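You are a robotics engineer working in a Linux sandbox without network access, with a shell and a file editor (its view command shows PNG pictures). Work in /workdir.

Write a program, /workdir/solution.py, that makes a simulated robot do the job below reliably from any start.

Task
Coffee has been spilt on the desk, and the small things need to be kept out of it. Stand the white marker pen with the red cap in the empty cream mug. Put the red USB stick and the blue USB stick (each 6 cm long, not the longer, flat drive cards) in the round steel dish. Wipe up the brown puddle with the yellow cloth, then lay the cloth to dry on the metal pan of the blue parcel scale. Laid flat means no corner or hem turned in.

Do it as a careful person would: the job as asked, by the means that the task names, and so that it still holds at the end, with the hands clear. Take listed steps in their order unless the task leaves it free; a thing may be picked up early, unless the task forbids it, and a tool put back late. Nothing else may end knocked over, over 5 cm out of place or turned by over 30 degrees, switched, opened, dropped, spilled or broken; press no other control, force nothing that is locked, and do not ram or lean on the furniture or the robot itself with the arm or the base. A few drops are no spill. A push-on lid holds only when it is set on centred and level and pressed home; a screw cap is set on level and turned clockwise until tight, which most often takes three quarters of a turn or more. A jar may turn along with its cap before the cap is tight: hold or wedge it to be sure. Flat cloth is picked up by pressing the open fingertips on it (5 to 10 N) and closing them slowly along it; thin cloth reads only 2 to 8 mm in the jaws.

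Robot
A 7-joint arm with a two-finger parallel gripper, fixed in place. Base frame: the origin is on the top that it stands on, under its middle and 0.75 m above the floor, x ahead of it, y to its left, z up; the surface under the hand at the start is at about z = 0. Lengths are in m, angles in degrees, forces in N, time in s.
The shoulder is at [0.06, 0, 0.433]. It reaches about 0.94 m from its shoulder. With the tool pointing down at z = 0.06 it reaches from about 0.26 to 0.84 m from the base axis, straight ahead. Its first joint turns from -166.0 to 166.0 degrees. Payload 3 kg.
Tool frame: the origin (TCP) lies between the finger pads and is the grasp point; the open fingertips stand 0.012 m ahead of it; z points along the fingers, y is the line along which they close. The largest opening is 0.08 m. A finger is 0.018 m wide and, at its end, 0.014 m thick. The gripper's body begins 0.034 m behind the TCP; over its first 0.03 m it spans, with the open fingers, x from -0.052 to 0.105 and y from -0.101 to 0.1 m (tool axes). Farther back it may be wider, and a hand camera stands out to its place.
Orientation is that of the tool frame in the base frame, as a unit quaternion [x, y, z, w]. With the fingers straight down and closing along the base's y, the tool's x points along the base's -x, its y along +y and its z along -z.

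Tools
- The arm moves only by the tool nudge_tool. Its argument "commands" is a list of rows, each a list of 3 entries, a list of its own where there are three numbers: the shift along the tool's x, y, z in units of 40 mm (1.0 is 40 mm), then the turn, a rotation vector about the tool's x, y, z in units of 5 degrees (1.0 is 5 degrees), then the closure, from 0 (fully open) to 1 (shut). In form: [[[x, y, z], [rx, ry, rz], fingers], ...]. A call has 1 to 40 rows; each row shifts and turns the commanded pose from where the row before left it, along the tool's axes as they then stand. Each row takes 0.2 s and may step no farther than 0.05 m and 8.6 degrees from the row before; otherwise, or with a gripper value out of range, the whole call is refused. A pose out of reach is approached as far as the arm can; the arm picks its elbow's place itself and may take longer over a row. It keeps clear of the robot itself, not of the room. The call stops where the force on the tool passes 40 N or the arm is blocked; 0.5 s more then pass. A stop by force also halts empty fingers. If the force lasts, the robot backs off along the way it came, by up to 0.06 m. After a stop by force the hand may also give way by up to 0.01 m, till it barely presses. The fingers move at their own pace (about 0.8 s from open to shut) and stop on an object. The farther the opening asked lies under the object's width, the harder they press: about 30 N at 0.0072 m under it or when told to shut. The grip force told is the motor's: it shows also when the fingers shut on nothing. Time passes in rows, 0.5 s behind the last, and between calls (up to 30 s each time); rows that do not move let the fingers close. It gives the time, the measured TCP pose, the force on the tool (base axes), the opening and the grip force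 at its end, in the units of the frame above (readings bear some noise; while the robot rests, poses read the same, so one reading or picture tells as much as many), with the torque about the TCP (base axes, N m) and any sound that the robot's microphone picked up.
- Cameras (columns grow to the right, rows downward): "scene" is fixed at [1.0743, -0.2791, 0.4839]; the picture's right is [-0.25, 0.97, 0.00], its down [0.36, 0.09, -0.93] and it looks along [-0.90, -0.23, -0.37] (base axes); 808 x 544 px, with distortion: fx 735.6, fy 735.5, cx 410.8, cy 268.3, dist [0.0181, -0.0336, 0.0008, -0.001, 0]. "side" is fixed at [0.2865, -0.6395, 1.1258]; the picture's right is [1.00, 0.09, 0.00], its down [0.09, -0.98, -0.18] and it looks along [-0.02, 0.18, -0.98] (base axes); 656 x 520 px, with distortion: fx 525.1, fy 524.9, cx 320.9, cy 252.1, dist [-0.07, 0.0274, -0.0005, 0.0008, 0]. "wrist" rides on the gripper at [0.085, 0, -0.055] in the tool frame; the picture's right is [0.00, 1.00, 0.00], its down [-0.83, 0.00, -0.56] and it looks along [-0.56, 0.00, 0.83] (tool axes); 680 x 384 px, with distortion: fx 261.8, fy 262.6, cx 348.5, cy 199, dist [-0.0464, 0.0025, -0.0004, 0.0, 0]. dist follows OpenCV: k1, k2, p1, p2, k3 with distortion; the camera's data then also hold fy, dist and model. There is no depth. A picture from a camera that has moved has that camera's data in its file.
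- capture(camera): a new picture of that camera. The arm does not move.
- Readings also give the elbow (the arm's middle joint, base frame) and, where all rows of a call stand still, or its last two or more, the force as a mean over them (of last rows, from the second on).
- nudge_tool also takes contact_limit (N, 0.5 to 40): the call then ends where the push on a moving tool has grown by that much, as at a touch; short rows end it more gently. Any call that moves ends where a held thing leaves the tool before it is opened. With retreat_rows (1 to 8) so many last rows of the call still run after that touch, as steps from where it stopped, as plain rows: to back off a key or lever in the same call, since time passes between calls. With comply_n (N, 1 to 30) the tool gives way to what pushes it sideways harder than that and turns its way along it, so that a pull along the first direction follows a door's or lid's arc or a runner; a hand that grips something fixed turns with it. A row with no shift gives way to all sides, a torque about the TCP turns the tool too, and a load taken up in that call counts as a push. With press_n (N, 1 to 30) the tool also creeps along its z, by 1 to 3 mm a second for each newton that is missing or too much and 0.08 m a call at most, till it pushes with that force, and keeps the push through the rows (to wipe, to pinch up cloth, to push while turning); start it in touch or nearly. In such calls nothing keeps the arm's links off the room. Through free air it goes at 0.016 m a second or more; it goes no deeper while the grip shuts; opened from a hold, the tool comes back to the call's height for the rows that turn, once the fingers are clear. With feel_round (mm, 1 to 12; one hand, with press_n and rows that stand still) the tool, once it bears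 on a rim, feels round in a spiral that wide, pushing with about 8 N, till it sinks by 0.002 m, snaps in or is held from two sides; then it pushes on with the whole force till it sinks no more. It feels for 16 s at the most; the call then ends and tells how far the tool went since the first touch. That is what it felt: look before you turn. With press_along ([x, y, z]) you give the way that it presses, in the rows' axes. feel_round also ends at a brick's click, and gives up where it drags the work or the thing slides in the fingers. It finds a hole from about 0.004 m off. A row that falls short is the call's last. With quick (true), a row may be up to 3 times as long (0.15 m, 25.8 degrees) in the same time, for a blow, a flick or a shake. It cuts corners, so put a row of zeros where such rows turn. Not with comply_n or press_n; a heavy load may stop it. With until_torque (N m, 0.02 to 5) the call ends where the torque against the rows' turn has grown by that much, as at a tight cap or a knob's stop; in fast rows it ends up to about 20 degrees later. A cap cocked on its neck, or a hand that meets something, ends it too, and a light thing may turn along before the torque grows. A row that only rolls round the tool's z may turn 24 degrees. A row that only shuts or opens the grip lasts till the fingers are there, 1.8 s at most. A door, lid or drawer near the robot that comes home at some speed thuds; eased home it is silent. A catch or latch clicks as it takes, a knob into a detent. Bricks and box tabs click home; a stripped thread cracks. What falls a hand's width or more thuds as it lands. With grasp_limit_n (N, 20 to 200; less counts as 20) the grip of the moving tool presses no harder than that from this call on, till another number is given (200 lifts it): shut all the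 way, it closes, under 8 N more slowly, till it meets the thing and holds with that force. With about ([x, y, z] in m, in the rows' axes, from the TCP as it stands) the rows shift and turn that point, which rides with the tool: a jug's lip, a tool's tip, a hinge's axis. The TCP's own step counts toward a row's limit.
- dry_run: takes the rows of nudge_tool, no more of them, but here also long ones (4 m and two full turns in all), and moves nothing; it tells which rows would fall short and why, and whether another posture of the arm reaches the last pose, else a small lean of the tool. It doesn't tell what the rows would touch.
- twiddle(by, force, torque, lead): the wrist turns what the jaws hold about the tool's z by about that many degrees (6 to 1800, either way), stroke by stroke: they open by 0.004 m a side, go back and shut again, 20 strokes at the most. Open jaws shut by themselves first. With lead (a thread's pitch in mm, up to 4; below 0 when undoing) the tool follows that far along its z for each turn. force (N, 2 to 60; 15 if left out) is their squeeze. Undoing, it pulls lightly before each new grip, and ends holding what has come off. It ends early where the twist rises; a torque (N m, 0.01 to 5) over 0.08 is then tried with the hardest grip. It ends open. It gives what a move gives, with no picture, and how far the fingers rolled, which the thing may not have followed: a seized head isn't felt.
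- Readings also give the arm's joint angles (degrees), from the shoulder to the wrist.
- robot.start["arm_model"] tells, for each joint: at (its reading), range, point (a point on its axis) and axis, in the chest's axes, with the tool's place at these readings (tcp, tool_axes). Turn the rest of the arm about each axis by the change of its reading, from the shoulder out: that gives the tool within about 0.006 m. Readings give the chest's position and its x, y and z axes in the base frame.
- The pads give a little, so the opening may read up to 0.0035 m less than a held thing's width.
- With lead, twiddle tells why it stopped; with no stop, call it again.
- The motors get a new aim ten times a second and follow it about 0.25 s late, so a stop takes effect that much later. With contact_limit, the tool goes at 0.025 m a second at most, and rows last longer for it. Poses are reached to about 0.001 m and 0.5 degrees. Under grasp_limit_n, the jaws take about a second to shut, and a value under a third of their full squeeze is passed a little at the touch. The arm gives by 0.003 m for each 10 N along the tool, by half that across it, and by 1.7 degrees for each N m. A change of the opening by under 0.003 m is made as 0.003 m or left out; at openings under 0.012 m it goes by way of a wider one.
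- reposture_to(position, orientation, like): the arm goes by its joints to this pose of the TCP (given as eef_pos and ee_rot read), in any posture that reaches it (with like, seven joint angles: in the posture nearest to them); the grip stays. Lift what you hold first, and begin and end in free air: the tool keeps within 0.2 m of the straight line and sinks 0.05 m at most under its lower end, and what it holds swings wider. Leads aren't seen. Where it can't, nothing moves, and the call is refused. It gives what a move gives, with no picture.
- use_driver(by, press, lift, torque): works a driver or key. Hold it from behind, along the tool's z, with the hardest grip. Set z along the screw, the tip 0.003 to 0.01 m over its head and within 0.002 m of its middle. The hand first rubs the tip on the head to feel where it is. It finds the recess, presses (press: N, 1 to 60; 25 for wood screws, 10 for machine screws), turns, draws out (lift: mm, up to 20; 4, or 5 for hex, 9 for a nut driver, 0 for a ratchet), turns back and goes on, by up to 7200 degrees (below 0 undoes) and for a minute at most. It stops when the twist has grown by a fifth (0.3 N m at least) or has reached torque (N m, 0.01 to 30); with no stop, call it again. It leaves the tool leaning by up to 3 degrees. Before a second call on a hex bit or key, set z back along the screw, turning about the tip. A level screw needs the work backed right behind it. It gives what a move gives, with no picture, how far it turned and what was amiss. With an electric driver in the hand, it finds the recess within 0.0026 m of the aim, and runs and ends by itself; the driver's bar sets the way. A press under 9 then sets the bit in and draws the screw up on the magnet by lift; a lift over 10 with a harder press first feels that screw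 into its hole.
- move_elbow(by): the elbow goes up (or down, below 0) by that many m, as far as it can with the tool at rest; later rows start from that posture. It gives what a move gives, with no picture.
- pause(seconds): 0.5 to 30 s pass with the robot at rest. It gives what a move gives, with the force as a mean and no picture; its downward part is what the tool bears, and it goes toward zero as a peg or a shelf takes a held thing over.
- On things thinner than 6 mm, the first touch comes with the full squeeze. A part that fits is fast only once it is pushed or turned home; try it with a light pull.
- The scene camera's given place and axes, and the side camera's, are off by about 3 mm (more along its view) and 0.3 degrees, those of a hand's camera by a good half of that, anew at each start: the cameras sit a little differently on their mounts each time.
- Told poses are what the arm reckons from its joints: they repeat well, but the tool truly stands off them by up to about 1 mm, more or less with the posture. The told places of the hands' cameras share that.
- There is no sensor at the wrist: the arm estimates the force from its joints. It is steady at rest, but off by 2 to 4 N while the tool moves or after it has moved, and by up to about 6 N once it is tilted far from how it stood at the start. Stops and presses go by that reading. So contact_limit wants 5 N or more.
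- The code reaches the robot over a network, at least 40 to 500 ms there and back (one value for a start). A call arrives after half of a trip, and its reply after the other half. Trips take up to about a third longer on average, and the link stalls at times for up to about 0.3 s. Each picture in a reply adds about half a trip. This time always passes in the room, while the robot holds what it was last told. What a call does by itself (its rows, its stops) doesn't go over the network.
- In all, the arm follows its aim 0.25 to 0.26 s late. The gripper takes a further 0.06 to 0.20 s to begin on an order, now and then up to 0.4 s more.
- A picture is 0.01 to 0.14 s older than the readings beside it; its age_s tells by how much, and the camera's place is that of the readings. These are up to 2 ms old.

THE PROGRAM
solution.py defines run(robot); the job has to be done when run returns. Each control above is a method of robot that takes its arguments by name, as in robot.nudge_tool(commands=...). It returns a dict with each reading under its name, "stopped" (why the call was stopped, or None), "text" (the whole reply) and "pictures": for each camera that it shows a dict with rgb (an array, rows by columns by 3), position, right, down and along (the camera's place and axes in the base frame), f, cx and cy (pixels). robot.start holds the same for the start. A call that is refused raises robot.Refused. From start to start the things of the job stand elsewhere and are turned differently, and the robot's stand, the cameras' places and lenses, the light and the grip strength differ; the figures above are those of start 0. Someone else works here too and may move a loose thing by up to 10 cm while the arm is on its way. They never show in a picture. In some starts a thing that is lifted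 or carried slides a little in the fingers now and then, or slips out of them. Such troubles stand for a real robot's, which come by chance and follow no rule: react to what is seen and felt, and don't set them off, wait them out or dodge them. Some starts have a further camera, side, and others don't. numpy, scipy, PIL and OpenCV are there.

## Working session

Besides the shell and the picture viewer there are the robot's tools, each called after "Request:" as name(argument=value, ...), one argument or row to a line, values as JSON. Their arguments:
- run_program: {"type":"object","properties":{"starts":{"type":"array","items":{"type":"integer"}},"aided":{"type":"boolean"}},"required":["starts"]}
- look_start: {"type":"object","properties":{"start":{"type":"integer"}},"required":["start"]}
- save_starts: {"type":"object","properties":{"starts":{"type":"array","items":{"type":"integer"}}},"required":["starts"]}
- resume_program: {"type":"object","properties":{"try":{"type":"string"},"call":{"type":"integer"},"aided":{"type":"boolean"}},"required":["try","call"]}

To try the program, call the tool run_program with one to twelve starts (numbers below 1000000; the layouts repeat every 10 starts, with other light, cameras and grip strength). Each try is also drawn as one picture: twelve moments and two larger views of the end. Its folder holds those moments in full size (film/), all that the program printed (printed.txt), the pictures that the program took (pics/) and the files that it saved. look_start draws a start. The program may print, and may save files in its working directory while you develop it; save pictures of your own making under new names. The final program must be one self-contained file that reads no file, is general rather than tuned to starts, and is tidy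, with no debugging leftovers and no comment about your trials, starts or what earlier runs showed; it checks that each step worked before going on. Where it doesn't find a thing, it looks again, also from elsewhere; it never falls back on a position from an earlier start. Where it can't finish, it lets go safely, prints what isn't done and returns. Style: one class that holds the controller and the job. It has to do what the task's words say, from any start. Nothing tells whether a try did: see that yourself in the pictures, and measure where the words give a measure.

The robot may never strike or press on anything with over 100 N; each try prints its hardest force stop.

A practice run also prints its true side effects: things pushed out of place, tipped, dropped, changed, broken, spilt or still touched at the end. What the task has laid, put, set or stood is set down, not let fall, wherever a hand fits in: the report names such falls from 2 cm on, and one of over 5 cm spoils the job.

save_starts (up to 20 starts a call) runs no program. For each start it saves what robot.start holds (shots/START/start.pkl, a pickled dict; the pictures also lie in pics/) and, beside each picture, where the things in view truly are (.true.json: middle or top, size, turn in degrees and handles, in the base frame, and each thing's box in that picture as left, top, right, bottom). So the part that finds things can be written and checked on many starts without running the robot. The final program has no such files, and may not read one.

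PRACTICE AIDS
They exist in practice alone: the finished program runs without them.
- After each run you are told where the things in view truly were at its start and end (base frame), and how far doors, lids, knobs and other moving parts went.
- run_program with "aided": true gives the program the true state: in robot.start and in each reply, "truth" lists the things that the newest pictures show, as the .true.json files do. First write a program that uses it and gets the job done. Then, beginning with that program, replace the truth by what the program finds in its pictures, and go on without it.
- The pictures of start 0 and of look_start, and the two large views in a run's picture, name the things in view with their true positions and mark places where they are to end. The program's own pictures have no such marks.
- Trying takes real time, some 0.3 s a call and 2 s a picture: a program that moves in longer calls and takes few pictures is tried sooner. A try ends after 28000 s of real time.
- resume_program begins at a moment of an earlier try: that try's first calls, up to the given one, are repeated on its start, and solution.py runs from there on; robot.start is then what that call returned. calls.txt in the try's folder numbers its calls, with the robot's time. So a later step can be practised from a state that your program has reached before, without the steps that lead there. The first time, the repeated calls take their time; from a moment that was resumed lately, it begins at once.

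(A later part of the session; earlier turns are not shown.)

```bash
cd /workdir && cat src/a_head.py src/b_vision.py
```

```text
"""Clear a marker and two USB sticks off a desk, wipe up a puddle and lay the cloth on a scale.

Things are found with the hand's camera, in pictures redrawn as seen from straight above at the
height of the feature that is sought. Grasps are chosen for their clearance from what the camera
has seen, and every step is checked by sight or by feel before the next one begins.
Lengths are in m and angles in degrees, in the robot's base frame unless said otherwise.
"""
import re
from itertools import combinations, product
from types import SimpleNamespace as Record

import cv2
import numpy as np
from scipy import ndimage
from scipy.signal import fftconvolve
from scipy.spatial import cKDTree
from scipy.spatial.transform import Rotation

UP = np.array([0.0, 0.0, 1.0])

# The things of the job.
MARKER_LENGTH, MARKER_RADIUS = 0.135, 0.009
MARKER_CAP_AT, MARKER_PLUG_AT = 0.044, -0.064    # middles of its two red parts, from its middle
MARKER_CAP, MARKER_PLUG = 0.047, 0.0085          # their lengths
STICK_BODY, STICK_HEIGHT = (0.045, 0.018), 0.009
STICK_REACH = 0.036                              # from the middle of its body to the end of its plug
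MUG_RADIUS, MUG_RIM, MUG_FLOOR = 0.039, 0.095, 0.007
DISH_RADIUS, DISH_RIM, DISH_FLOOR = 0.073, 0.042, 0.014
PAN_SIZE, PAN_TOP = (0.160, 0.166), 0.032         # towards the scale's panel, and across
PANEL_DEPTH, PANEL_TOP = 0.047, 0.022
CLOTH_SIDE, CLOTH_THICK = 0.157, 0.004

# The robot.
FULL_GAP = 0.08
FINGERTIP = 0.012                                 # how far the fingertips stand ahead of the TCP
STAND = Record(x=(-0.25, 0.145), y=(-0.125, 0.21), top=0.10)


# ---------------------------------------------------------------------------------- geometry

def unit(angle):
    """The level unit vector with this heading."""
    return np.array([np.cos(np.radians(angle)), np.sin(np.radians(angle)), 0.0])


def heading(vector):
    return float(np.degrees(np.arctan2(vector[1], vector[0])))


def wrap(angle, period=360.0):
    return (angle + period / 2) % period - period / 2


def at_height(point, z):
    return np.array([point[0], point[1], z], float)


def apart(a, b):
    """The level distance between two points."""
    return float(np.hypot(a[0] - b[0], a[1] - b[1]))


# ---------------------------------------------------------------------------------- pictures

def project(picture, points):
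    """Pixel columns and rows of points; far outside the picture for those out of view."""
    rays = np.asarray(points, float) - picture["position"]
    depth = rays @ picture["along"]
    ahead = depth > 1e-3
    depth = np.where(ahead, depth, 1.0)
    x, y = rays @ picture["right"] / depth, rays @ picture["down"] / depth
    k1, k2, p1, p2, k3 = picture.get("dist", (0.0,) * 5)
    r2 = x * x + y * y
    gain = 1 + r2 * (k1 + r2 * (k2 + r2 * k3))
    u = picture["f"] * (x * gain + 2 * p1 * x * y + p2 * (r2 + 2 * x * x))
    v = picture.get("fy", picture["f"]) * (y * gain + p1 * (r2 + 2 * y * y) + 2 * p2 * x * y)
    pixels = np.stack([u + picture["cx"], v + picture["cy"]], axis=-1)
    return np.where((ahead & (r2 < 4.0))[..., None], pixels, -1e4)


def finger_mask(picture, position, rotation, gap):
    """The pixels of a hand picture that the fingers hide."""
    mask = np.zeros(picture["rgb"].shape[:2], np.uint8)
    sections = [(0.015, -0.002, 0.017, 0.012), (-0.008, -0.002, 0.018, 0.012),
                (-0.022, 0.004, 0.033, 0.014), (-0.04, 0.004, 0.036, 0.016)]
    for side in (-1, 1):
        for pair in zip(sections, sections[1:]):
            corners = [(x, side * (gap / 2 + y), z) for z, inner, outer, half in pair
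                       for x in (-half, half) for y in (inner, outer)]
            pixels = project(picture, position + np.array(corners) @ rotation.T)
            pixels = pixels[pixels[:, 0] > -1e3].astype(np.int32)
            if len(pixels) > 2:
                cv2.fillConvexPoly(mask, cv2.convexHull(pixels), 1)
    return mask > 0


def grey_gains(rgb):
    """Channel gains that turn the desk, the commonest nearly grey surface, truly grey."""
    pixels = cv2.blur(rgb.astype(np.float32), (7, 7))[::6, ::6].reshape(-1, 3)
    high, low = pixels.max(axis=1), pixels.min(axis=1)
    grey = pixels[(low > 20) & (high < 200) & (low > 0.72 * high)]
    if len(grey) < 100:
        return np.ones(3, np.float32)
    return np.median(grey.mean(axis=1, keepdims=True) / grey, axis=0).astype(np.float32)


def balanced(rgb, gains):
    """A white-balanced image; highlights are left alone, as their channels are clipped."""
    share = np.clip((250 - rgb.max(axis=2, keepdims=True).astype(np.float32)) / 50, 0, 1)
    return rgb * (1 + share * (gains - 1))


def square(centre, half, cell):
    """A square grid on the desk: columns run along x, rows along y."""
    return Record(origin=np.asarray(centre[:2], float) - half, cell=cell,
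                  size=int(round(2 * half / cell)) + 1)


def grid_point(grid, column, row, z):
    return at_height(grid.origin + grid.cell * np.array([column, row]), z)


def sample(image, grid, points):
    """The values of a grid's image at points."""
    cells = np.rint((np.asarray(points)[..., :2] - grid.origin) / grid.cell).astype(int)
    cells = np.clip(cells, 0, grid.size - 1)
    return image[cells[..., 1], cells[..., 0]]


def top_view(picture, grid, z):
    """The picture redrawn on the level plane at height z, and the cells that it shows."""
    steps = np.arange(grid.size) * grid.cell
    x, y = np.meshgrid(grid.origin[0] + steps, grid.origin[1] + steps)
    pixels = project(picture, np.stack([x, y, np.full_like(x, z)], axis=-1)).astype(np.float32)
    image = cv2.remap(picture["image"], pixels, None, cv2.INTER_LINEAR,
                      borderMode=cv2.BORDER_REPLICATE)
    shown = cv2.remap(picture["clear"].astype(np.uint8), pixels, None, cv2.INTER_NEAREST)
    return image, shown > 0


def shrink(mask, cells):
    return cv2.erode(mask.astype(np.uint8), disc(cells)) > 0


def grow(mask, cells):
    return cv2.dilate(mask.astype(np.uint8), disc(cells)) > 0


def disc(cells):
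    return cv2.getStructuringElement(cv2.MORPH_ELLIPSE, (2 * cells + 1, 2 * cells + 1))


# ---------------------------------------------------------------------------------- colours

def warmth(image):
    """Red level, saturation and hue (0 red, 1 yellow) of the warm colours in an image."""
    red, green, blue = cv2.split(cv2.GaussianBlur(image, (0, 0), 1.0))
    return red, (red - blue) / (red + 6), (green - blue) / np.maximum(red - blue, 1)


def is_red(image):
    """Red plastic, whether in shade or paled by glare."""
    level, saturation, hue = warmth(image)
    deep = ((level > 18) & (saturation > np.interp(level, (60, 200), (0.4, 0.22)))
            & (hue < np.interp(level, (40, 90), (0.27, 0.23))))
    pale = (level > 60) & (saturation > np.interp(level, (60, 200), (0.27, 0.16))) & (hue < 0.12)
    return deep | pale


def is_blue(image):
    red, green, blue = cv2.split(cv2.GaussianBlur(image, (0, 0), 1.0))
    return (blue - red > 0.3 * (blue + 6)) & (blue - green > 0.52 * (blue - red))


def is_slate(image):
    red, _, blue = cv2.split(cv2.GaussianBlur(image, (0, 0), 1.0))
    return blue - red > 0.07 * (blue + 6)


def is_yellow(image):
    """The cloth, whether deep in shade, stained or washed out by the light."""
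    level, saturation, hue = warmth(image)
    least = np.interp(level, (30, 60, 170, 210, 250), (0.62, 0.66, 0.55, 0.38, 0.3))
    deep = (level > 25) & (saturation > least) & (hue > np.interp(level, (170, 230), (0.56, 0.76)))
    return deep | ((saturation > np.interp(level, (100, 250), (0.5, 0.11))) & (hue > 0.92))


def is_lemon(image):
    """The clean cloth, as against things of a more orange yellow."""
    level, saturation, hue = warmth(image)
    pale = (level > 150) & (saturation > np.interp(level, (170, 250), (0.35, 0.18))) & (hue > 0.82)
    return pale | (is_yellow(image) & (hue > 0.78))


def is_brown(image):
    level, saturation, hue = warmth(image)
    return (level < 110) & (saturation > 0.33) & (hue > 0.1) & (hue < 0.52)


def is_beige(image):
    """Cream and beige: the mug, the floor and the walls."""
    _, saturation, hue = warmth(image)
    return (saturation > 0.14) & (hue > 0.4) & (hue < 1.1) & ~is_yellow(image)


def colour_share(pictures, colour, grid, z):
    """For each cell, the share of the pictures showing it that show it in this colour."""
    votes, count = np.zeros((2, grid.size, grid.size), np.float32)
    for picture in pictures:
        image, shown = top_view(picture, grid, z)
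        votes += colour(image) & shown
        count += shown
    return votes / np.maximum(count, 1), count


def blobs(mask, shown, grid, z, least_area):
    """The connected patches of a mask, each with its place, size and direction."""
    labels, _ = ndimage.label(mask & shown)
    inside = shrink(np.pad(shown[1:-1, 1:-1], 1), 2)
    found = []
    for number, box in enumerate(ndimage.find_objects(labels), 1):
        patch = ndimage.binary_fill_holes(labels[box] == number)
        area = patch.sum() * grid.cell ** 2
        if area < max(least_area, 3 * grid.cell ** 2):
            continue
        rows, columns = np.nonzero(patch)
        points = grid.origin + grid.cell * np.c_[columns + box[1].start, rows + box[0].start]
        spread, axes = np.linalg.eigh(np.cov(points.T))
        width, length = np.sqrt(12 * np.maximum(spread, 0))
        found.append(Record(centre=at_height(points.mean(axis=0), z), yaw=heading(axes[:, 1]),
                            length=length, width=width, area=area, points=points,
                            whole=bool(inside[box][patch].all())))
    return found


def colour_blobs(picture, colour, grid, z, least_area):
    image, shown = top_view(picture, grid, z)
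    return blobs(colour(image), shown, grid, z, least_area)


# ---------------------------------------------------------------------------------- outlines

def edge_field(pictures, grid, z):
    """The edges that the pictures agree on at height z, as doubled-angle complex numbers."""
    total = np.zeros((grid.size, grid.size), np.complex64)
    count = np.zeros(total.shape, np.float32)
    for picture in pictures:
        image, shown = top_view(picture, grid, z)
        shown = shrink(shown, 2)
        level = cv2.GaussianBlur(np.log(image + 12), (0, 0), 0.0012 / grid.cell)
        along_y, along_x = np.gradient(level, 1000 * grid.cell, axis=(0, 1))
        doubled = ((along_x + 1j * along_y) ** 2).mean(axis=2)
        total += shown * doubled / (np.abs(doubled) + 0.02 ** 2)
        count += shown
    return total / np.maximum(count, min(2, len(pictures)))


def outline_fit(field, weight, normal):
    """How well an outline, given by its weights and normals, fits at each cell: 1 at best."""
    kernel = weight * np.exp(-2j * normal) / weight.sum()
    return fftconvolve(field, kernel[::-1, ::-1], mode="same").real


def offsets(reach, cell):
    steps = np.arange(-int(reach / cell) - 3, int(reach / cell) + 4) * cell
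    return np.meshgrid(steps, steps)


def ring_fit(field, cell, radii):
    x, y = offsets(max(radii) + 0.003, cell)
    weight = sum(np.exp(-0.5 * ((np.hypot(x, y) - r) / (0.7 * cell)) ** 2) for r in radii)
    return outline_fit(field, weight, np.arctan2(y, x))


def rectangle_fit(field, cell, size, yaw):
    x, y = offsets(np.hypot(*size) / 2, cell)
    cos, sin, _ = unit(yaw)
    ends, sides = abs(cos * x + sin * y) - size[0] / 2, abs(cos * y - sin * x) - size[1] / 2
    weight = np.exp(-0.5 * (np.maximum(ends, sides) / (0.8 * cell)) ** 2)
    return outline_fit(field, weight, np.radians(yaw + 90 * (sides > ends)))


def peak(score, grid, z):
    row, column = np.unravel_index(np.argmax(score), score.shape)
    return Record(centre=grid_point(grid, column, row, z), score=float(score[row, column]))


def local_mean(image, radius, cell):
    kernel = disc(int(radius / cell)).astype(np.float32)
    return cv2.filter2D(image, -1, kernel / kernel.sum())


# ---------------------------------------------------------------------------------- things

def find_mug(pictures, grid):
    """The mug: a rim of the right size at the right height, and cream inside."""
    rim = ring_fit(edge_field(pictures, grid, MUG_RIM - 0.001), grid.cell,
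                   (MUG_RADIUS, MUG_RADIUS - 0.0045))
    cream = local_mean(colour_share(pictures, is_beige, grid, MUG_RIM)[0], 0.033, grid.cell)
    mug = peak(rim * np.clip(cream / 0.45, 0, 1), grid, MUG_RIM)
    return mug if mug.score > 0.4 else None


def find_dish(pictures, grid):
    """The dish: a rim of the right size at the right height."""
    rim = ring_fit(edge_field(pictures, grid, DISH_RIM - 0.001), grid.cell,
                   (DISH_RADIUS, DISH_RADIUS - 0.004))
    dish = peak(rim, grid, DISH_RIM)
    return dish if dish.score > 0.3 else None


def find_pan(pictures, grid):
    """The scale's pan; yaw points from its middle to the blue panel."""
    field = edge_field(pictures, grid, PAN_TOP - 0.001)

    def best(yaws, size):
        fits = [(peak(rectangle_fit(field, grid.cell, size, yaw), grid, PAN_TOP), yaw)
                for yaw in yaws]
        return max(fits, key=lambda fit: fit[0].score)

    pan, yaw = best(np.arange(0, 90, 2.5), (np.mean(PAN_SIZE),) * 2)
    slate, _ = colour_share(pictures, is_slate, grid, PANEL_TOP)
    low_edges = edge_field(pictures, grid, PANEL_TOP)

    def panel_fit(side):
        strip = np.array([[pan.centre + out * unit(side) + across * unit(side + 90)
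                           for across in np.arange(-0.075, 0.076, 0.003)]
                          for out in PAN_SIZE[0] / 2 + np.arange(0.01, PANEL_DEPTH + 0.004, 0.002)])
        lines = (sample(low_edges, grid, strip) * np.exp(-2j * np.radians(side))).real
        return sample(slate, grid, strip[6:]).mean() + lines[6:].mean()

    yaw = max(yaw + 90.0 * np.arange(4), key=panel_fit)
    pan, pan_yaw = best(yaw + np.arange(-2, 2.1, 0.5), PAN_SIZE)
    pan.yaw = wrap(pan_yaw)
    return pan if pan.score > 0.4 else None


def find_markers(picture, grid, z=MARKER_RADIUS):
    """Lying markers: a red cap, a pale barrel and a red plug in line; yaw points to the cap."""
    image, shown = top_view(picture, grid, z)
    reds = blobs(is_red(image), shown, grid, z, 25e-6)
    found = []
    for cap in reds:
        if not (0.03 < cap.length < 0.07 and 0.012 < cap.width < 0.036):
            continue
        for plug in reds:
            miss = abs(apart(cap.centre, plug.centre) - (MARKER_CAP_AT - MARKER_PLUG_AT))
            yaw = heading(cap.centre - plug.centre)
            if plug.area > 0.6 * cap.area or miss > 0.011 or abs(wrap(yaw - cap.yaw, 180)) > 25:
                continue
            barrel = plug.centre + np.linspace(0.012, 0.075, 22)[:, None] * unit(yaw)
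            pale = np.percentile(sample(image, grid, barrel)[:, 1], 25)
            if pale < min(45, 1.7 * np.median(sample(image, grid, cap.points)[:, 1])):
                continue
            middle = (cap.centre + plug.centre - (MARKER_CAP_AT + MARKER_PLUG_AT) * unit(yaw)) / 2
            found.append(Record(centre=middle, yaw=yaw, whole=cap.whole and plug.whole,
                                misfit=miss + abs(cap.width - 0.02) + 0.3 / pale))
    return sorted(found, key=lambda marker: marker.misfit)


def marker_in_hand(picture, pose, grip):
    """How the marker now sits in the fingers, judged by where its red ends show.

    A grip holds the marker's free tip and its axis in the tool's frame, and the lengths of the
    red parts at its free and its held end.
    """
    # Points in the plane midway between the fingers are written as z + x i, counted from the lens.
    flat = np.array([1j, 0, 1])
    lens = (picture["position"] - pose[0]) @ pose[1] @ flat
    sights = np.radians(np.arange(-75, 5, 0.2))
    ends = lens + 0.1 * np.exp(1j * sights)
    points = np.array([np.c_[ends.imag, np.full(len(ends), y), ends.real] for y in (-0.004, 0.004)])
    pixels = project(picture, pose[0] + points @ pose[1].T).astype(np.float32)
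    level, saturation, hue = (cv2.remap(layer, pixels, None, cv2.INTER_NEAREST)
                              for layer in warmth(picture["image"]))
    shown, red = (level > 0).all(axis=0), ((level > 14) & (saturation > 0.3) & (hue < 0.4)).all(axis=0)
    fits = []
    for turn, slide in product(np.arange(-80, 81, 2), np.arange(-0.018, 0.025, 0.0015)):
        axis, tip = np.array([grip.axis, grip.tip + slide * grip.axis]) @ flat * np.exp(
            1j * np.radians(turn))
        facing = 1j * axis * MARKER_RADIUS * np.sign(((lens - tip) / axis).imag)
        inside = np.full(len(sights), -np.inf)
        for end, inward in ((tip, -grip.reds[0]), (tip - MARKER_LENGTH * axis, grip.reds[1])):
            bounds = np.angle(end - lens + np.array([facing / 2, -facing / 2, facing + inward * axis]))
            inside = np.maximum(inside, np.minimum(sights - bounds.min(), bounds.max() - sights))
        wrong = np.degrees(abs(inside[shown & (red != (inside > 0))]))
        fits.append(Record(tip=np.array([tip.imag, 0, tip.real]), reds=grip.reds,
                           axis=np.array([axis.imag, 0, axis.real]),
                           misfit=np.interp(wrong, (0.5, 3), (0.1, 1)).sum()
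                           + abs(turn) ** 0.5 + 300 * abs(slide)))
    return min(fits, key=lambda fit: fit.misfit)


def mug_in_view(picture, centre):
    """Whether a picture from close beside the mug shows its wall where that should be."""
    beside = unit(heading(centre - picture["position"]) + 90)
    points = [at_height(centre, z) + out * beside
              for z in (0.03, 0.045, 0.06) for out in (-0.024, -0.018, 0.018, 0.024)]
    cream = is_beige(picture["image"]) | is_yellow(picture["image"])
    pixels = project(picture, points).astype(np.float32)[None]
    seen = cv2.remap((picture["clear"] & ~cream).astype(np.uint8), pixels, None, cv2.INTER_NEAREST)
    return seen.mean() < 0.45


def find_sticks(picture, colour, grid, z=STICK_HEIGHT / 2):
    """Patches of a colour that have the size of a USB stick's body, the best fitting first."""
    found = []
    for blob in colour_blobs(picture, colour, grid, z, 300e-6):
        ray = blob.centre - picture["position"]
        smear = 0.7 * STICK_HEIGHT * ray / abs(ray[2])
        long = blob.length - np.hypot(STICK_BODY[0], smear @ unit(blob.yaw))
        wide = blob.width - STICK_BODY[1] - abs(smear @ unit(blob.yaw + 90))
        blob.misfit = abs(long) + abs(wide)
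        if -0.011 < long < 0.013 and -0.011 < wide < 0.008:
            found.append(blob)
    return sorted(found, key=lambda stick: stick.misfit)


def agree(sightings):
    """Merge sightings of the same thing; those seen most often come first."""
    groups = []
    for sighting in sorted(sightings, key=lambda s: s.misfit):
        for group in groups:
            if apart(group[0].centre, sighting.centre) < 0.015:
                group.append(sighting)
                break
        else:
            groups.append([sighting])
    return [group[0] for group in sorted(groups, key=len, reverse=True)]


def find_cloth(pictures, grid, z=CLOTH_THICK, colour=is_yellow):
    """The yellow patch that is most like the cloth; yaw runs along one of its hems.

    spread is near 1 if it lies flat, and less if a corner or a hem is turned in.
    """
    share, count = colour_share(pictures, colour, grid, z)
    cells = max(1, round(0.003 / grid.cell))
    mask = grow(shrink(shrink(grow(share >= 0.5, cells), cells), cells), cells)
    patches = [patch for patch in blobs(mask, count > 0, grid, z, 0.15 * CLOTH_SIDE ** 2)
               if patch.area < 1.5 * CLOTH_SIDE ** 2]
    for patch in patches:
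        patch.misfit = abs(patch.length - CLOTH_SIDE) + abs(patch.width - CLOTH_SIDE)
    if not patches:
        return None
    cloth = min(patches, key=lambda patch: patch.misfit)
    hull = cv2.convexHull(cloth.points.astype(np.float32))
    cloth.outline = cv2.approxPolyDP(hull, 0.001, True)[:, 0]
    if len(cloth.outline) < 4:
        return None
    corners = max(map(np.array, combinations(cloth.outline, 4)), key=cv2.contourArea)
    spans = [apart(corners[first], corners[first - 1]) for first in range(4)]
    spans += [apart(*corners[first::2]) / np.sqrt(2) for first in (0, 1)]
    cloth.spread = min(min(spans) / CLOTH_SIDE, cloth.area / CLOTH_SIDE ** 2)
    sides = (cloth.outline - np.roll(cloth.outline, 1, axis=0)) @ (1, 1j)
    cloth.yaw = max(range(90), key=lambda yaw: abs(sides) @ np.exp(
        -(wrap(np.angle(sides, deg=True) - yaw, 90) / 14) ** 2))
    return cloth


def hem_offset(cloth, origin, outward):
    """How far from a point the hem lies that faces a heading."""
    points = cloth.points - origin[:2]
    strips = np.rint(points @ unit(outward + 90)[:2] / 0.008)
    reach = points @ unit(outward)[:2]
    return np.percentile([reach[strips == strip].max() for strip in np.unique(strips)], 65)


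def cloth_middle(cloth, support=None):
    """Midway between the hems; a hem that hangs off the support centred there does not count."""
    origin = cloth.centre if support is None else at_height(support, cloth.centre[2])
    middle = origin
    for yaw in (cloth.yaw, cloth.yaw + 90):
        ahead, behind = hem_offset(cloth, origin, yaw), hem_offset(cloth, origin, yaw + 180)
        if support is not None and max(ahead, behind) > CLOTH_SIDE / 2 + 0.015:
            offset = np.sign(ahead - behind) * (CLOTH_SIDE / 2 - min(ahead, behind))
        else:
            offset = (ahead - behind) / 2
        middle = middle + offset * unit(yaw)
    return middle


def fold_side(cloth, middle):
    """The heading of the hem or corner where the cloth falls most short of a square."""
    def lack(turn):
        reach = (cloth.outline - middle[:2]) @ unit(cloth.yaw + turn)[:2]
        return CLOTH_SIDE / 2 * abs(unit(turn)).sum() - reach.max()

    return cloth.yaw + max(range(0, 360, 45), key=lack)


def depth_inside(cloth, point):
    """How far inside the cloth's outline a point lies."""
    return cv2.pointPolygonTest(cloth.outline, (float(point[0]), float(point[1])), True)


def find_stains(pictures, grid, least_area):
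    """Brown patches on the desk, the largest first."""
    share, count = colour_share(pictures, is_brown, grid, 0.0)
    mask = grow(shrink(share >= 0.5, 1), 1)
    stains = blobs(mask, count >= min(2, len(pictures)), grid, 0.0, least_area)
    return sorted(stains, key=lambda stain: -stain.area)


# ---------------------------------------------------------------------------------- the room

def raised_points(pictures):
    """Points on things that stand above the desk, by stereo from pictures taken side by side."""
    first = pictures[0]
    eye = np.asarray(first["position"], float)
    cell = eye[2] / 170
    grid = square(eye + 1.3 * eye[2] * np.asarray(first["along"]), 300 * cell, cell)

    def detail(picture):
        image, shown = top_view(picture, grid, 0.0)
        level = np.log(image + 12)
        fine = cv2.GaussianBlur(level, (0, 0), 0.8) - cv2.GaussianBlur(level, (0, 0), 3.0)
        return fine * shrink(shown, 4)[..., None]

    def power(a, b):
        return cv2.blur(cv2.transform(a * b, np.full((1, 3), 1 / 3)), (7, 7))

    reference, *others = [detail(picture) for picture in pictures]
    own = power(reference, reference)
    heights = eye[2] * (1 - 1 / np.arange(0.94, eye[2] / max(eye[2] - 0.15, 0.4 * eye[2]), 0.025))
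    match = np.ones((len(heights), grid.size, grid.size), np.float32)
    for picture, other in zip(pictures[1:], others):
        lens = np.asarray(picture["position"], float)
        for layer, z in zip(match, heights):
            near, far = 1 - z / eye[2], lens[2] / (lens[2] - z)
            corner = lens[:2] + far * (eye[:2] + near * (grid.origin - eye[:2]) - lens[:2])
            warp = np.c_[near * far * np.eye(2), (corner - grid.origin) / cell]
            moved = cv2.warpAffine(other, warp, own.shape,
                                   flags=cv2.INTER_LINEAR | cv2.WARP_INVERSE_MAP)
            np.minimum(layer, 2 * power(reference, moved) / (own + power(moved, moved) + 2e-4),
                       out=layer)
    level, best = match.argmax(axis=0), match.max(axis=0)
    rows, columns = np.nonzero((best > 0.72) & (own > 0.04 ** 2) & (heights[level] > 0.014)
                               & ((reference ** 2).mean(axis=2) > 0.6 * own))
    level = level[rows, columns]
    elsewhere = abs(np.arange(len(heights))[:, None] - level) > 4
    sure = best[rows, columns] > 0.2 + np.where(elsewhere, match[:, rows, columns], 0).max(axis=0)
    z = heights[level][:, None]
    places = eye[:2] + (grid.origin + cell * np.c_[columns, rows] - eye[:2]) * (1 - z / eye[2])
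    points = np.c_[places, z][sure]
    for radius, least in ((0.009, 12), (0.02, 30)):
        if len(points):
            points = points[cKDTree(points).query_ball_point(points, radius, return_length=True) >= least]
    return np.unique(np.rint(points / 0.003), axis=0) * 0.003


def desk_edges(pictures, grid):
    """The edges of the desk that are in view, each as an outward normal and an offset along it."""
    beige, count = colour_share(pictures, is_beige, grid, 0.0)
    beyond = grow(shrink(beige > 0.6, 5), 5)
    desk = grow(shrink((beige <= 0.6) & (count > 0), 3), 3)
    border = grid.origin + grid.cell * np.argwhere(grow(beyond, 1) & grow(desk, 1))[:, ::-1]
    top = grid.origin + grid.cell * np.argwhere(desk & (count > 1))[:, ::-1]
    if not len(border) or not len(top):
        return []

    def edge(angle):
        normal = unit(angle)[:2]
        facing = border[sample(beyond, grid, border + 0.012 * normal)] @ normal
        facing = np.sort(facing[facing > np.percentile(top[::20] @ normal, 85)])
        if not len(facing):
            return Record(length=0.0)
        votes = np.searchsorted(facing, facing + 0.005) - np.searchsorted(facing, facing - 0.005)
        return Record(normal=unit(angle), offset=facing[votes.argmax()],
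                      length=votes.max() * grid.cell / 2)

    longest = max(np.arange(0, 360, 0.5), key=lambda angle: edge(angle).length)
    return [side for side in map(edge, longest + 90.0 * np.arange(4)) if side.length > 0.08]


def common_patch(pictures, colour, centre, radius, heights):
    """Where, near a centre, the pictures agree best on a patch of a colour."""
    grid = square(centre, radius, 0.001)
    patches = []
    for z in heights:
        share, count = colour_share(pictures, colour, grid, z)
        patches += blobs((share > 0.6) & (disc(grid.size // 2) > 0), count > 1, grid, z, 40e-6)
    return max(patches, key=lambda patch: patch.area / (pictures[0]["position"] - patch.centre)[2] ** 2,
               default=None)
```

```bash
cd /workdir && cat src/c_arm.py src/z_debug.py
```

```text
# ---------------------------------------------------------------------------------- the arm
# A pose is a pair: the TCP's position, and a matrix whose columns are the tool's axes.

def hand(yaw, pitch=0.0):
    """Fingers down with the camera looking towards yaw; pitch swings them to the camera's side."""
    return Rotation.from_euler("ZY", [yaw, 180 + pitch], degrees=True).as_matrix()


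def shifted(pose, by):
    return pose[0] + by, pose[1]


def alike(a, b, distance, angle):
    """Whether two poses are within a distance and an angle of each other."""
    return (np.linalg.norm(a[0] - b[0]) < distance
            and (a[1] * b[1]).sum() > 1 + 2 * np.cos(np.radians(angle)))


def grasp_plan(point, lift, yaw, pitch, gap):
    """A grasp with the pads about a point, and the fingertips just over a surface at height lift."""
    rotation = hand(yaw, pitch)
    cos, sin, _ = unit(abs(pitch))
    z = lift + 0.0015 + FINGERTIP * cos + 0.009 * sin
    grasp = (point - rotation[:, 2] * (z - point[2]) / cos, rotation)
    near = shifted(grasp, 0.045 * UP)
    above = shifted(near, -0.03 * rotation[:, 2])
    return Record(grasp=grasp, near=near, above=above, gap=gap, pitch=pitch,
                  poses=[above, grasp, above], tight=[(grasp, hand_balls(gap))])


def arm_model(readings):
    model = readings["arm_model"]
    axes, chest = np.array(model["axis"]), np.array(readings["chest position"])
    return Record(at=np.array(model["at"]), limits=np.array(model["range"]), chest=chest,
                  points=np.array(model["point"]), axes=axes, tcp=np.array(model["tcp"]),
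                  tool=np.array(model["tool_axes"]).T, shoulder=chest + model["point"][0],
                  crosses=[np.cross(np.eye(3), axis / np.linalg.norm(axis)) for axis in axes])


def bearing(arm, point):
    return heading(point - arm.shoulder)


def posture(arm, joints):
    """The tool's pose and each joint's point and axis at these joint angles."""
    turn, shift, points, axes = np.eye(3), arm.chest, [], []
    for point, axis, cross, angle in zip(arm.points, arm.axes, arm.crosses,
                                         np.radians(joints - arm.at)):
        points.append(turn @ point + shift)
        axes.append(turn @ axis)
        turn = turn + turn @ (np.sin(angle) * cross + (1 - np.cos(angle)) * cross @ cross)
        shift = points[-1] - turn @ point
    return Record(joints=joints, pose=(turn @ arm.tcp + shift, turn @ arm.tool),
                  points=np.array(points), axes=np.array(axes))


def follow(arm, state, pose):
    """The posture that reaches a nearby pose with the least motion, or None."""
    for _ in range(14):
        twist = pose[1] @ state.pose[1].T
        error = np.r_[pose[0] - state.pose[0], 0.1 * (twist - twist.T)[[2, 0, 1], [1, 2, 0]]]
        if np.linalg.norm(error) < 0.002:
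            return state
        jacobian = np.c_[np.cross(state.axes, state.pose[0] - state.points), 0.2 * state.axes].T
        ease = np.clip(abs(arm.limits - state.joints[:, None]).min(axis=1) / 15, 0.15, 1)
        step = ease * (jacobian.T @ np.linalg.solve(ease * jacobian @ jacobian.T + 2e-4 * np.eye(6),
                                                    error))
        step = np.degrees(step) / max(1.0, abs(step).max() / 0.4)
        state = posture(arm, np.clip(state.joints + step, *arm.limits.T))
    return None


def between(arm, start, goal, stride, turn):
    """Poses from start (left out) to goal, turning the way round that the wrist allows."""
    def split(pose):
        axis = np.cross(-UP, pose[1][:, 2])
        tilt = axis * np.arccos(np.clip(-pose[1][2, 2], -1, 1)) / max(np.linalg.norm(axis), 1e-9)
        yaw = heading(-Rotation.from_rotvec(-tilt).apply(pose[1][:, 0]))
        middle = bearing(arm, pose[0]) - arm.limits[-1].mean()
        return np.r_[pose[0], tilt, np.radians(middle + wrap(yaw - middle))]

    a, b = split(start), split(goal)
    if abs(b[6] - a[6]) > np.radians(335):
        b[6] -= np.sign(b[6] - a[6]) * 2 * np.pi
    swing = np.degrees(np.linalg.norm(b[3:6] - a[3:6]) + abs(b[6] - a[6]))
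    count = int(np.ceil(max(np.linalg.norm(b[:3] - a[:3]) / stride, swing / turn, 1)))
    steps = np.linspace(a, b, count + 1)[1:]
    turns = Rotation.from_rotvec(steps[:, 3:6]) * Rotation.from_rotvec(steps[:, 6:] * UP)
    return list(zip(steps[:, :3], turns.as_matrix() @ hand(0)))


def along(arm, poses, stride, turn):
    return [pose for start, goal in zip(poses, poses[1:])
            for pose in between(arm, start, goal, stride, turn)]


def hand_balls(gap):
    """Balls (x, y, z in the tool's frame, and radius) that stand for the hand and its camera."""
    balls = [(0, side * (gap / 2 + out), z, radius) for side in (-1, 1)
             for out, z, radius in ((0.007, 0.004, 0.009), (0.016, -0.018, 0.013))]
    balls += [(0, y, -0.054, 0.021) for y in np.linspace(-0.084, 0.084, 9)]
    balls += [(0, y, -0.082, 0.029) for y in np.linspace(-0.075, 0.075, 7)]
    balls += [(-0.036, 0, -0.052, 0.02), (-0.036, 0, -0.075, 0.02),
              (0.093, 0, -0.062, 0.026), (0.055, 0, -0.085, 0.016),
              (0, 0.08, -0.12, 0.026), (-0.052, -0.052, -0.14, 0.032),
              (0, 0, -0.13, 0.052), (0, 0, -0.19, 0.058), (0, 0, -0.24, 0.058)]
    return np.array(balls)


def arm_balls(state):
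    """Balls that stand for the wrist, the forearm and the elbow."""
    elbow, wrist = state.points[3], state.points[5]
    knee = wrist - state.axes[4] * ((wrist - elbow) @ state.axes[4])
    balls = [np.r_[wrist + share * (knee - wrist), 0.065] for share in (0, 0.25, 0.5, 0.75)]
    balls += [np.r_[wrist + 0.075 * state.axes[5], 0.055], np.r_[elbow, 0.1]]
    return np.array(balls)


def marker_balls(grip):
    return np.array([np.r_[grip.tip - back * grip.axis, MARKER_RADIUS]
                     for back in np.linspace(MARKER_RADIUS, MARKER_LENGTH - MARKER_RADIUS, 9)])


def placed(balls, pose):
    return np.c_[pose[0] + balls[:, :3] @ pose[1].T, balls[:, 3]]


def ring(centre, radius, z):
    return np.array([at_height(centre, z) + radius * unit(angle)
                     for angle in np.arange(0, 360, np.degrees(0.005 / radius))])


def slab(centre, yaw, ahead, across, z):
    """Points that fill a level rectangle, given by its extents along and across a heading."""
    return np.array([at_height(centre, z) + a * unit(yaw) + b * unit(yaw + 90)
                     for a in np.linspace(*ahead, int(np.ptp(ahead) / 0.008) + 2)
                     for b in np.linspace(*across, int(np.ptp(across) / 0.008) + 2)])


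def columns_under(points):
    """The given points, thinned out, and all that lies between them and the desk."""
    points = points[np.argsort(-points[:, 2])]
    tops = points[np.unique(np.rint(points[:, :2] / 0.005), axis=0, return_index=True)[1]]
    layers = np.vstack([tops - drop * UP for drop in np.arange(0, tops[:, 2].max(), 0.01)])
    return layers[layers[:, 2] > 0]



# ---- development hooks (not part of the final file)
import time as _time, traceback as _tb, pickle as _pk
_LOG = []; _ST = {}
def _log(*a):
    _LOG.append(' '.join(str(x) for x in a)); open('log.txt', 'w').write('\n'.join(_LOG) + '\n')
def _f(v):
    if isinstance(v, tuple) and len(v) == 2 and getattr(v[1], 'shape', 0) == (3, 3):
        return '<%s y%d t%d>' % (_f(v[0]), heading(v[1][:, 1]) - 90, np.degrees(np.arcsin(np.clip(v[1][2, 0], -1, 1))))
    if isinstance(v, np.ndarray): return str((v * 1000).round().astype(int).tolist()).replace(' ', '') if v.size <= 3 else '..'
    if isinstance(v, (float, np.floating)): return '%.4g' % v
    if isinstance(v, Record): return '{' + ' '.join(k + '=' + _f(x) for k, x in vars(v).items() if k not in ('poses', 'tight', 'points', 'load', 'near', 'above', 'away', 'over', 'path', 'outline', 'hems', 'corners', 'width', 'reds', 'trail', 'peek')) + '}'
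    if isinstance(v, dict): return 'pic'
    if isinstance(v, (list, tuple)): return '[' + ','.join(_f(x) for x in v) + ']' if len(v) < 5 else '[%d]' % len(v)
    return getattr(v, '__name__', str(v))
class _Spy:
    def __init__(s, r): s.r = r; s.start = r.start; s.Refused = r.Refused; s.n = 0; s.seen = {}; s.last = r.start; s.caps = []; s.truth(r.start)
    def truth(s, rep):
        k = 0
        for t in rep.get('truth') or []:
            n = t['name']
            if 'centre' not in t or n not in ('marker pen', 'usb stick', 'yellow microfibre cloth', 'mug', 'steel parts dish', 'parcel scale'): continue
            if n == 'usb stick': k += 1; n += str(k)
            d = str([t.get(x) for x in ('centre', 'yaw', 'tilt', 'own_corners', 'top_z', 'lies_open') if x in t]).replace(' ', '')
            if s.seen.get(n) != d: s.seen[n] = d; _log('        TRUE', n, d)
    def __getattr__(s, name):
        def call(**k):
            rep = getattr(s.r, name)(**k); s.n += 1
            if 'eef_pos' in rep:
                s.last = rep
                _log('    #%d' % s.n, 't', rep['time'], len(k.get('commands', [])), {a: b for a, b in k.items() if a != 'commands'} or '', _f((np.array(rep['eef_pos']), Rotation.from_quat(rep['ee_rot']).as_matrix())), 'F', rep['ft_force'], 'gap', rep['finger_gap'], rep['gripper_force'], 'q', str([round(j) for j in rep['joint angles']]).replace(' ', ''), (rep['stopped'] or '')[:70], [l for l in rep['text'].split('\n') if 'sound' in l or 'heard' in l] or '')
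            elif name == 'dry_run':
                if 'short' in rep['text']: _log('    #%d dry' % s.n, rep['text'][:160])
            else:
                _log('    #%d cap%d' % (s.n, len(s.caps)), k['camera']); s.truth(rep)
                s.caps.append(dict(cam=k['camera'], n=s.n, truth=rep.get('truth'), **{x: s.last.get(x) for x in ('eef_pos', 'ee_rot', 'finger_gap')})); _pk.dump(s.caps, open('caps.pkl', 'wb'))
            return rep
        return call
def _wrap(name):
    f = getattr(DeskTidier, name)
    def g(self, *a, **k):
        t = _time.process_time()
        if name in _STEPS: _log('>>', name, *[_f(x) for x in a])
        if name == 'choose' and getattr(a[0], '__name__', '') in ('marker_grasps', 'marker_stands', 'stick_grasps', 'stick_rests', 'slides', 'drags'):
            _ST[self.robot.n] = _pk.dumps({x: (v if x != 'readings' else {y: z for y, z in v.items() if y != 'pictures'}) for x, v in vars(self).items() if x not in ('robot', 'mount', 'overview', 'obstacles', 'raised')} | {'obs': self.obstacles.data.astype(np.float16), 'fn': a[0].__name__, 'args': {x: v for x, v in a[0].gi_frame.f_locals.items() if x != 'self'}})
        try: r = f(self, *a, **k)
        except Exception as e:
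            _log('!!', name, repr(e)[:150]); raise
        if name not in _STEPS: _log('  =', name, *[x for x in a if isinstance(x, str)], _f(r), 'cpu%.1f' % (_time.process_time() - t))
        if name == 'survey': _log('  back', self.back, 'edges', _f(self.edges), 'walls', len(self.walls), {k: _f(v) for k, v in self.things.items()})
        return r
    setattr(DeskTidier, name, g)
_STEPS = [n for n in ('survey', 'stand_marker', 'stow_stick', 'wipe_puddle', 'lay_cloth', 'let_go', 'pinch_cloth', 'locate', 'pick', 'slide_cloth', 'drag_cloth', 'bring_marker', 'spread_cloth') if hasattr(DeskTidier, n)]
for _n in _STEPS + ['choose', 'measure', 'guesses', 'still_there', 'lower', 'marker_in_mug', 'stick_in_dish', 'find_puddle', 'held_marker', 'recheck', 'stains_at', 'centre_cloth']:
    if hasattr(DeskTidier, _n): _wrap(_n)
_mih = marker_in_hand
def marker_in_hand(*a):
    r = _mih(*a); _log('  = in_hand', _f(r)); return r
_miv = mug_in_view
def mug_in_view(*a):
    r = _miv(*a); _log('  = mug_in_view', r); return r
def run(robot):
    job = DeskTidier(_Spy(robot))
    try: _main(job)
    except Exception: _log(_tb.format_exc()); print(_tb.format_exc()[-400:])
    _pk.dump(_ST, open('states.pkl', 'wb'))
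    np.save('raised.npy', job.raised.astype(np.float32))
def _main(job): job.run()
```

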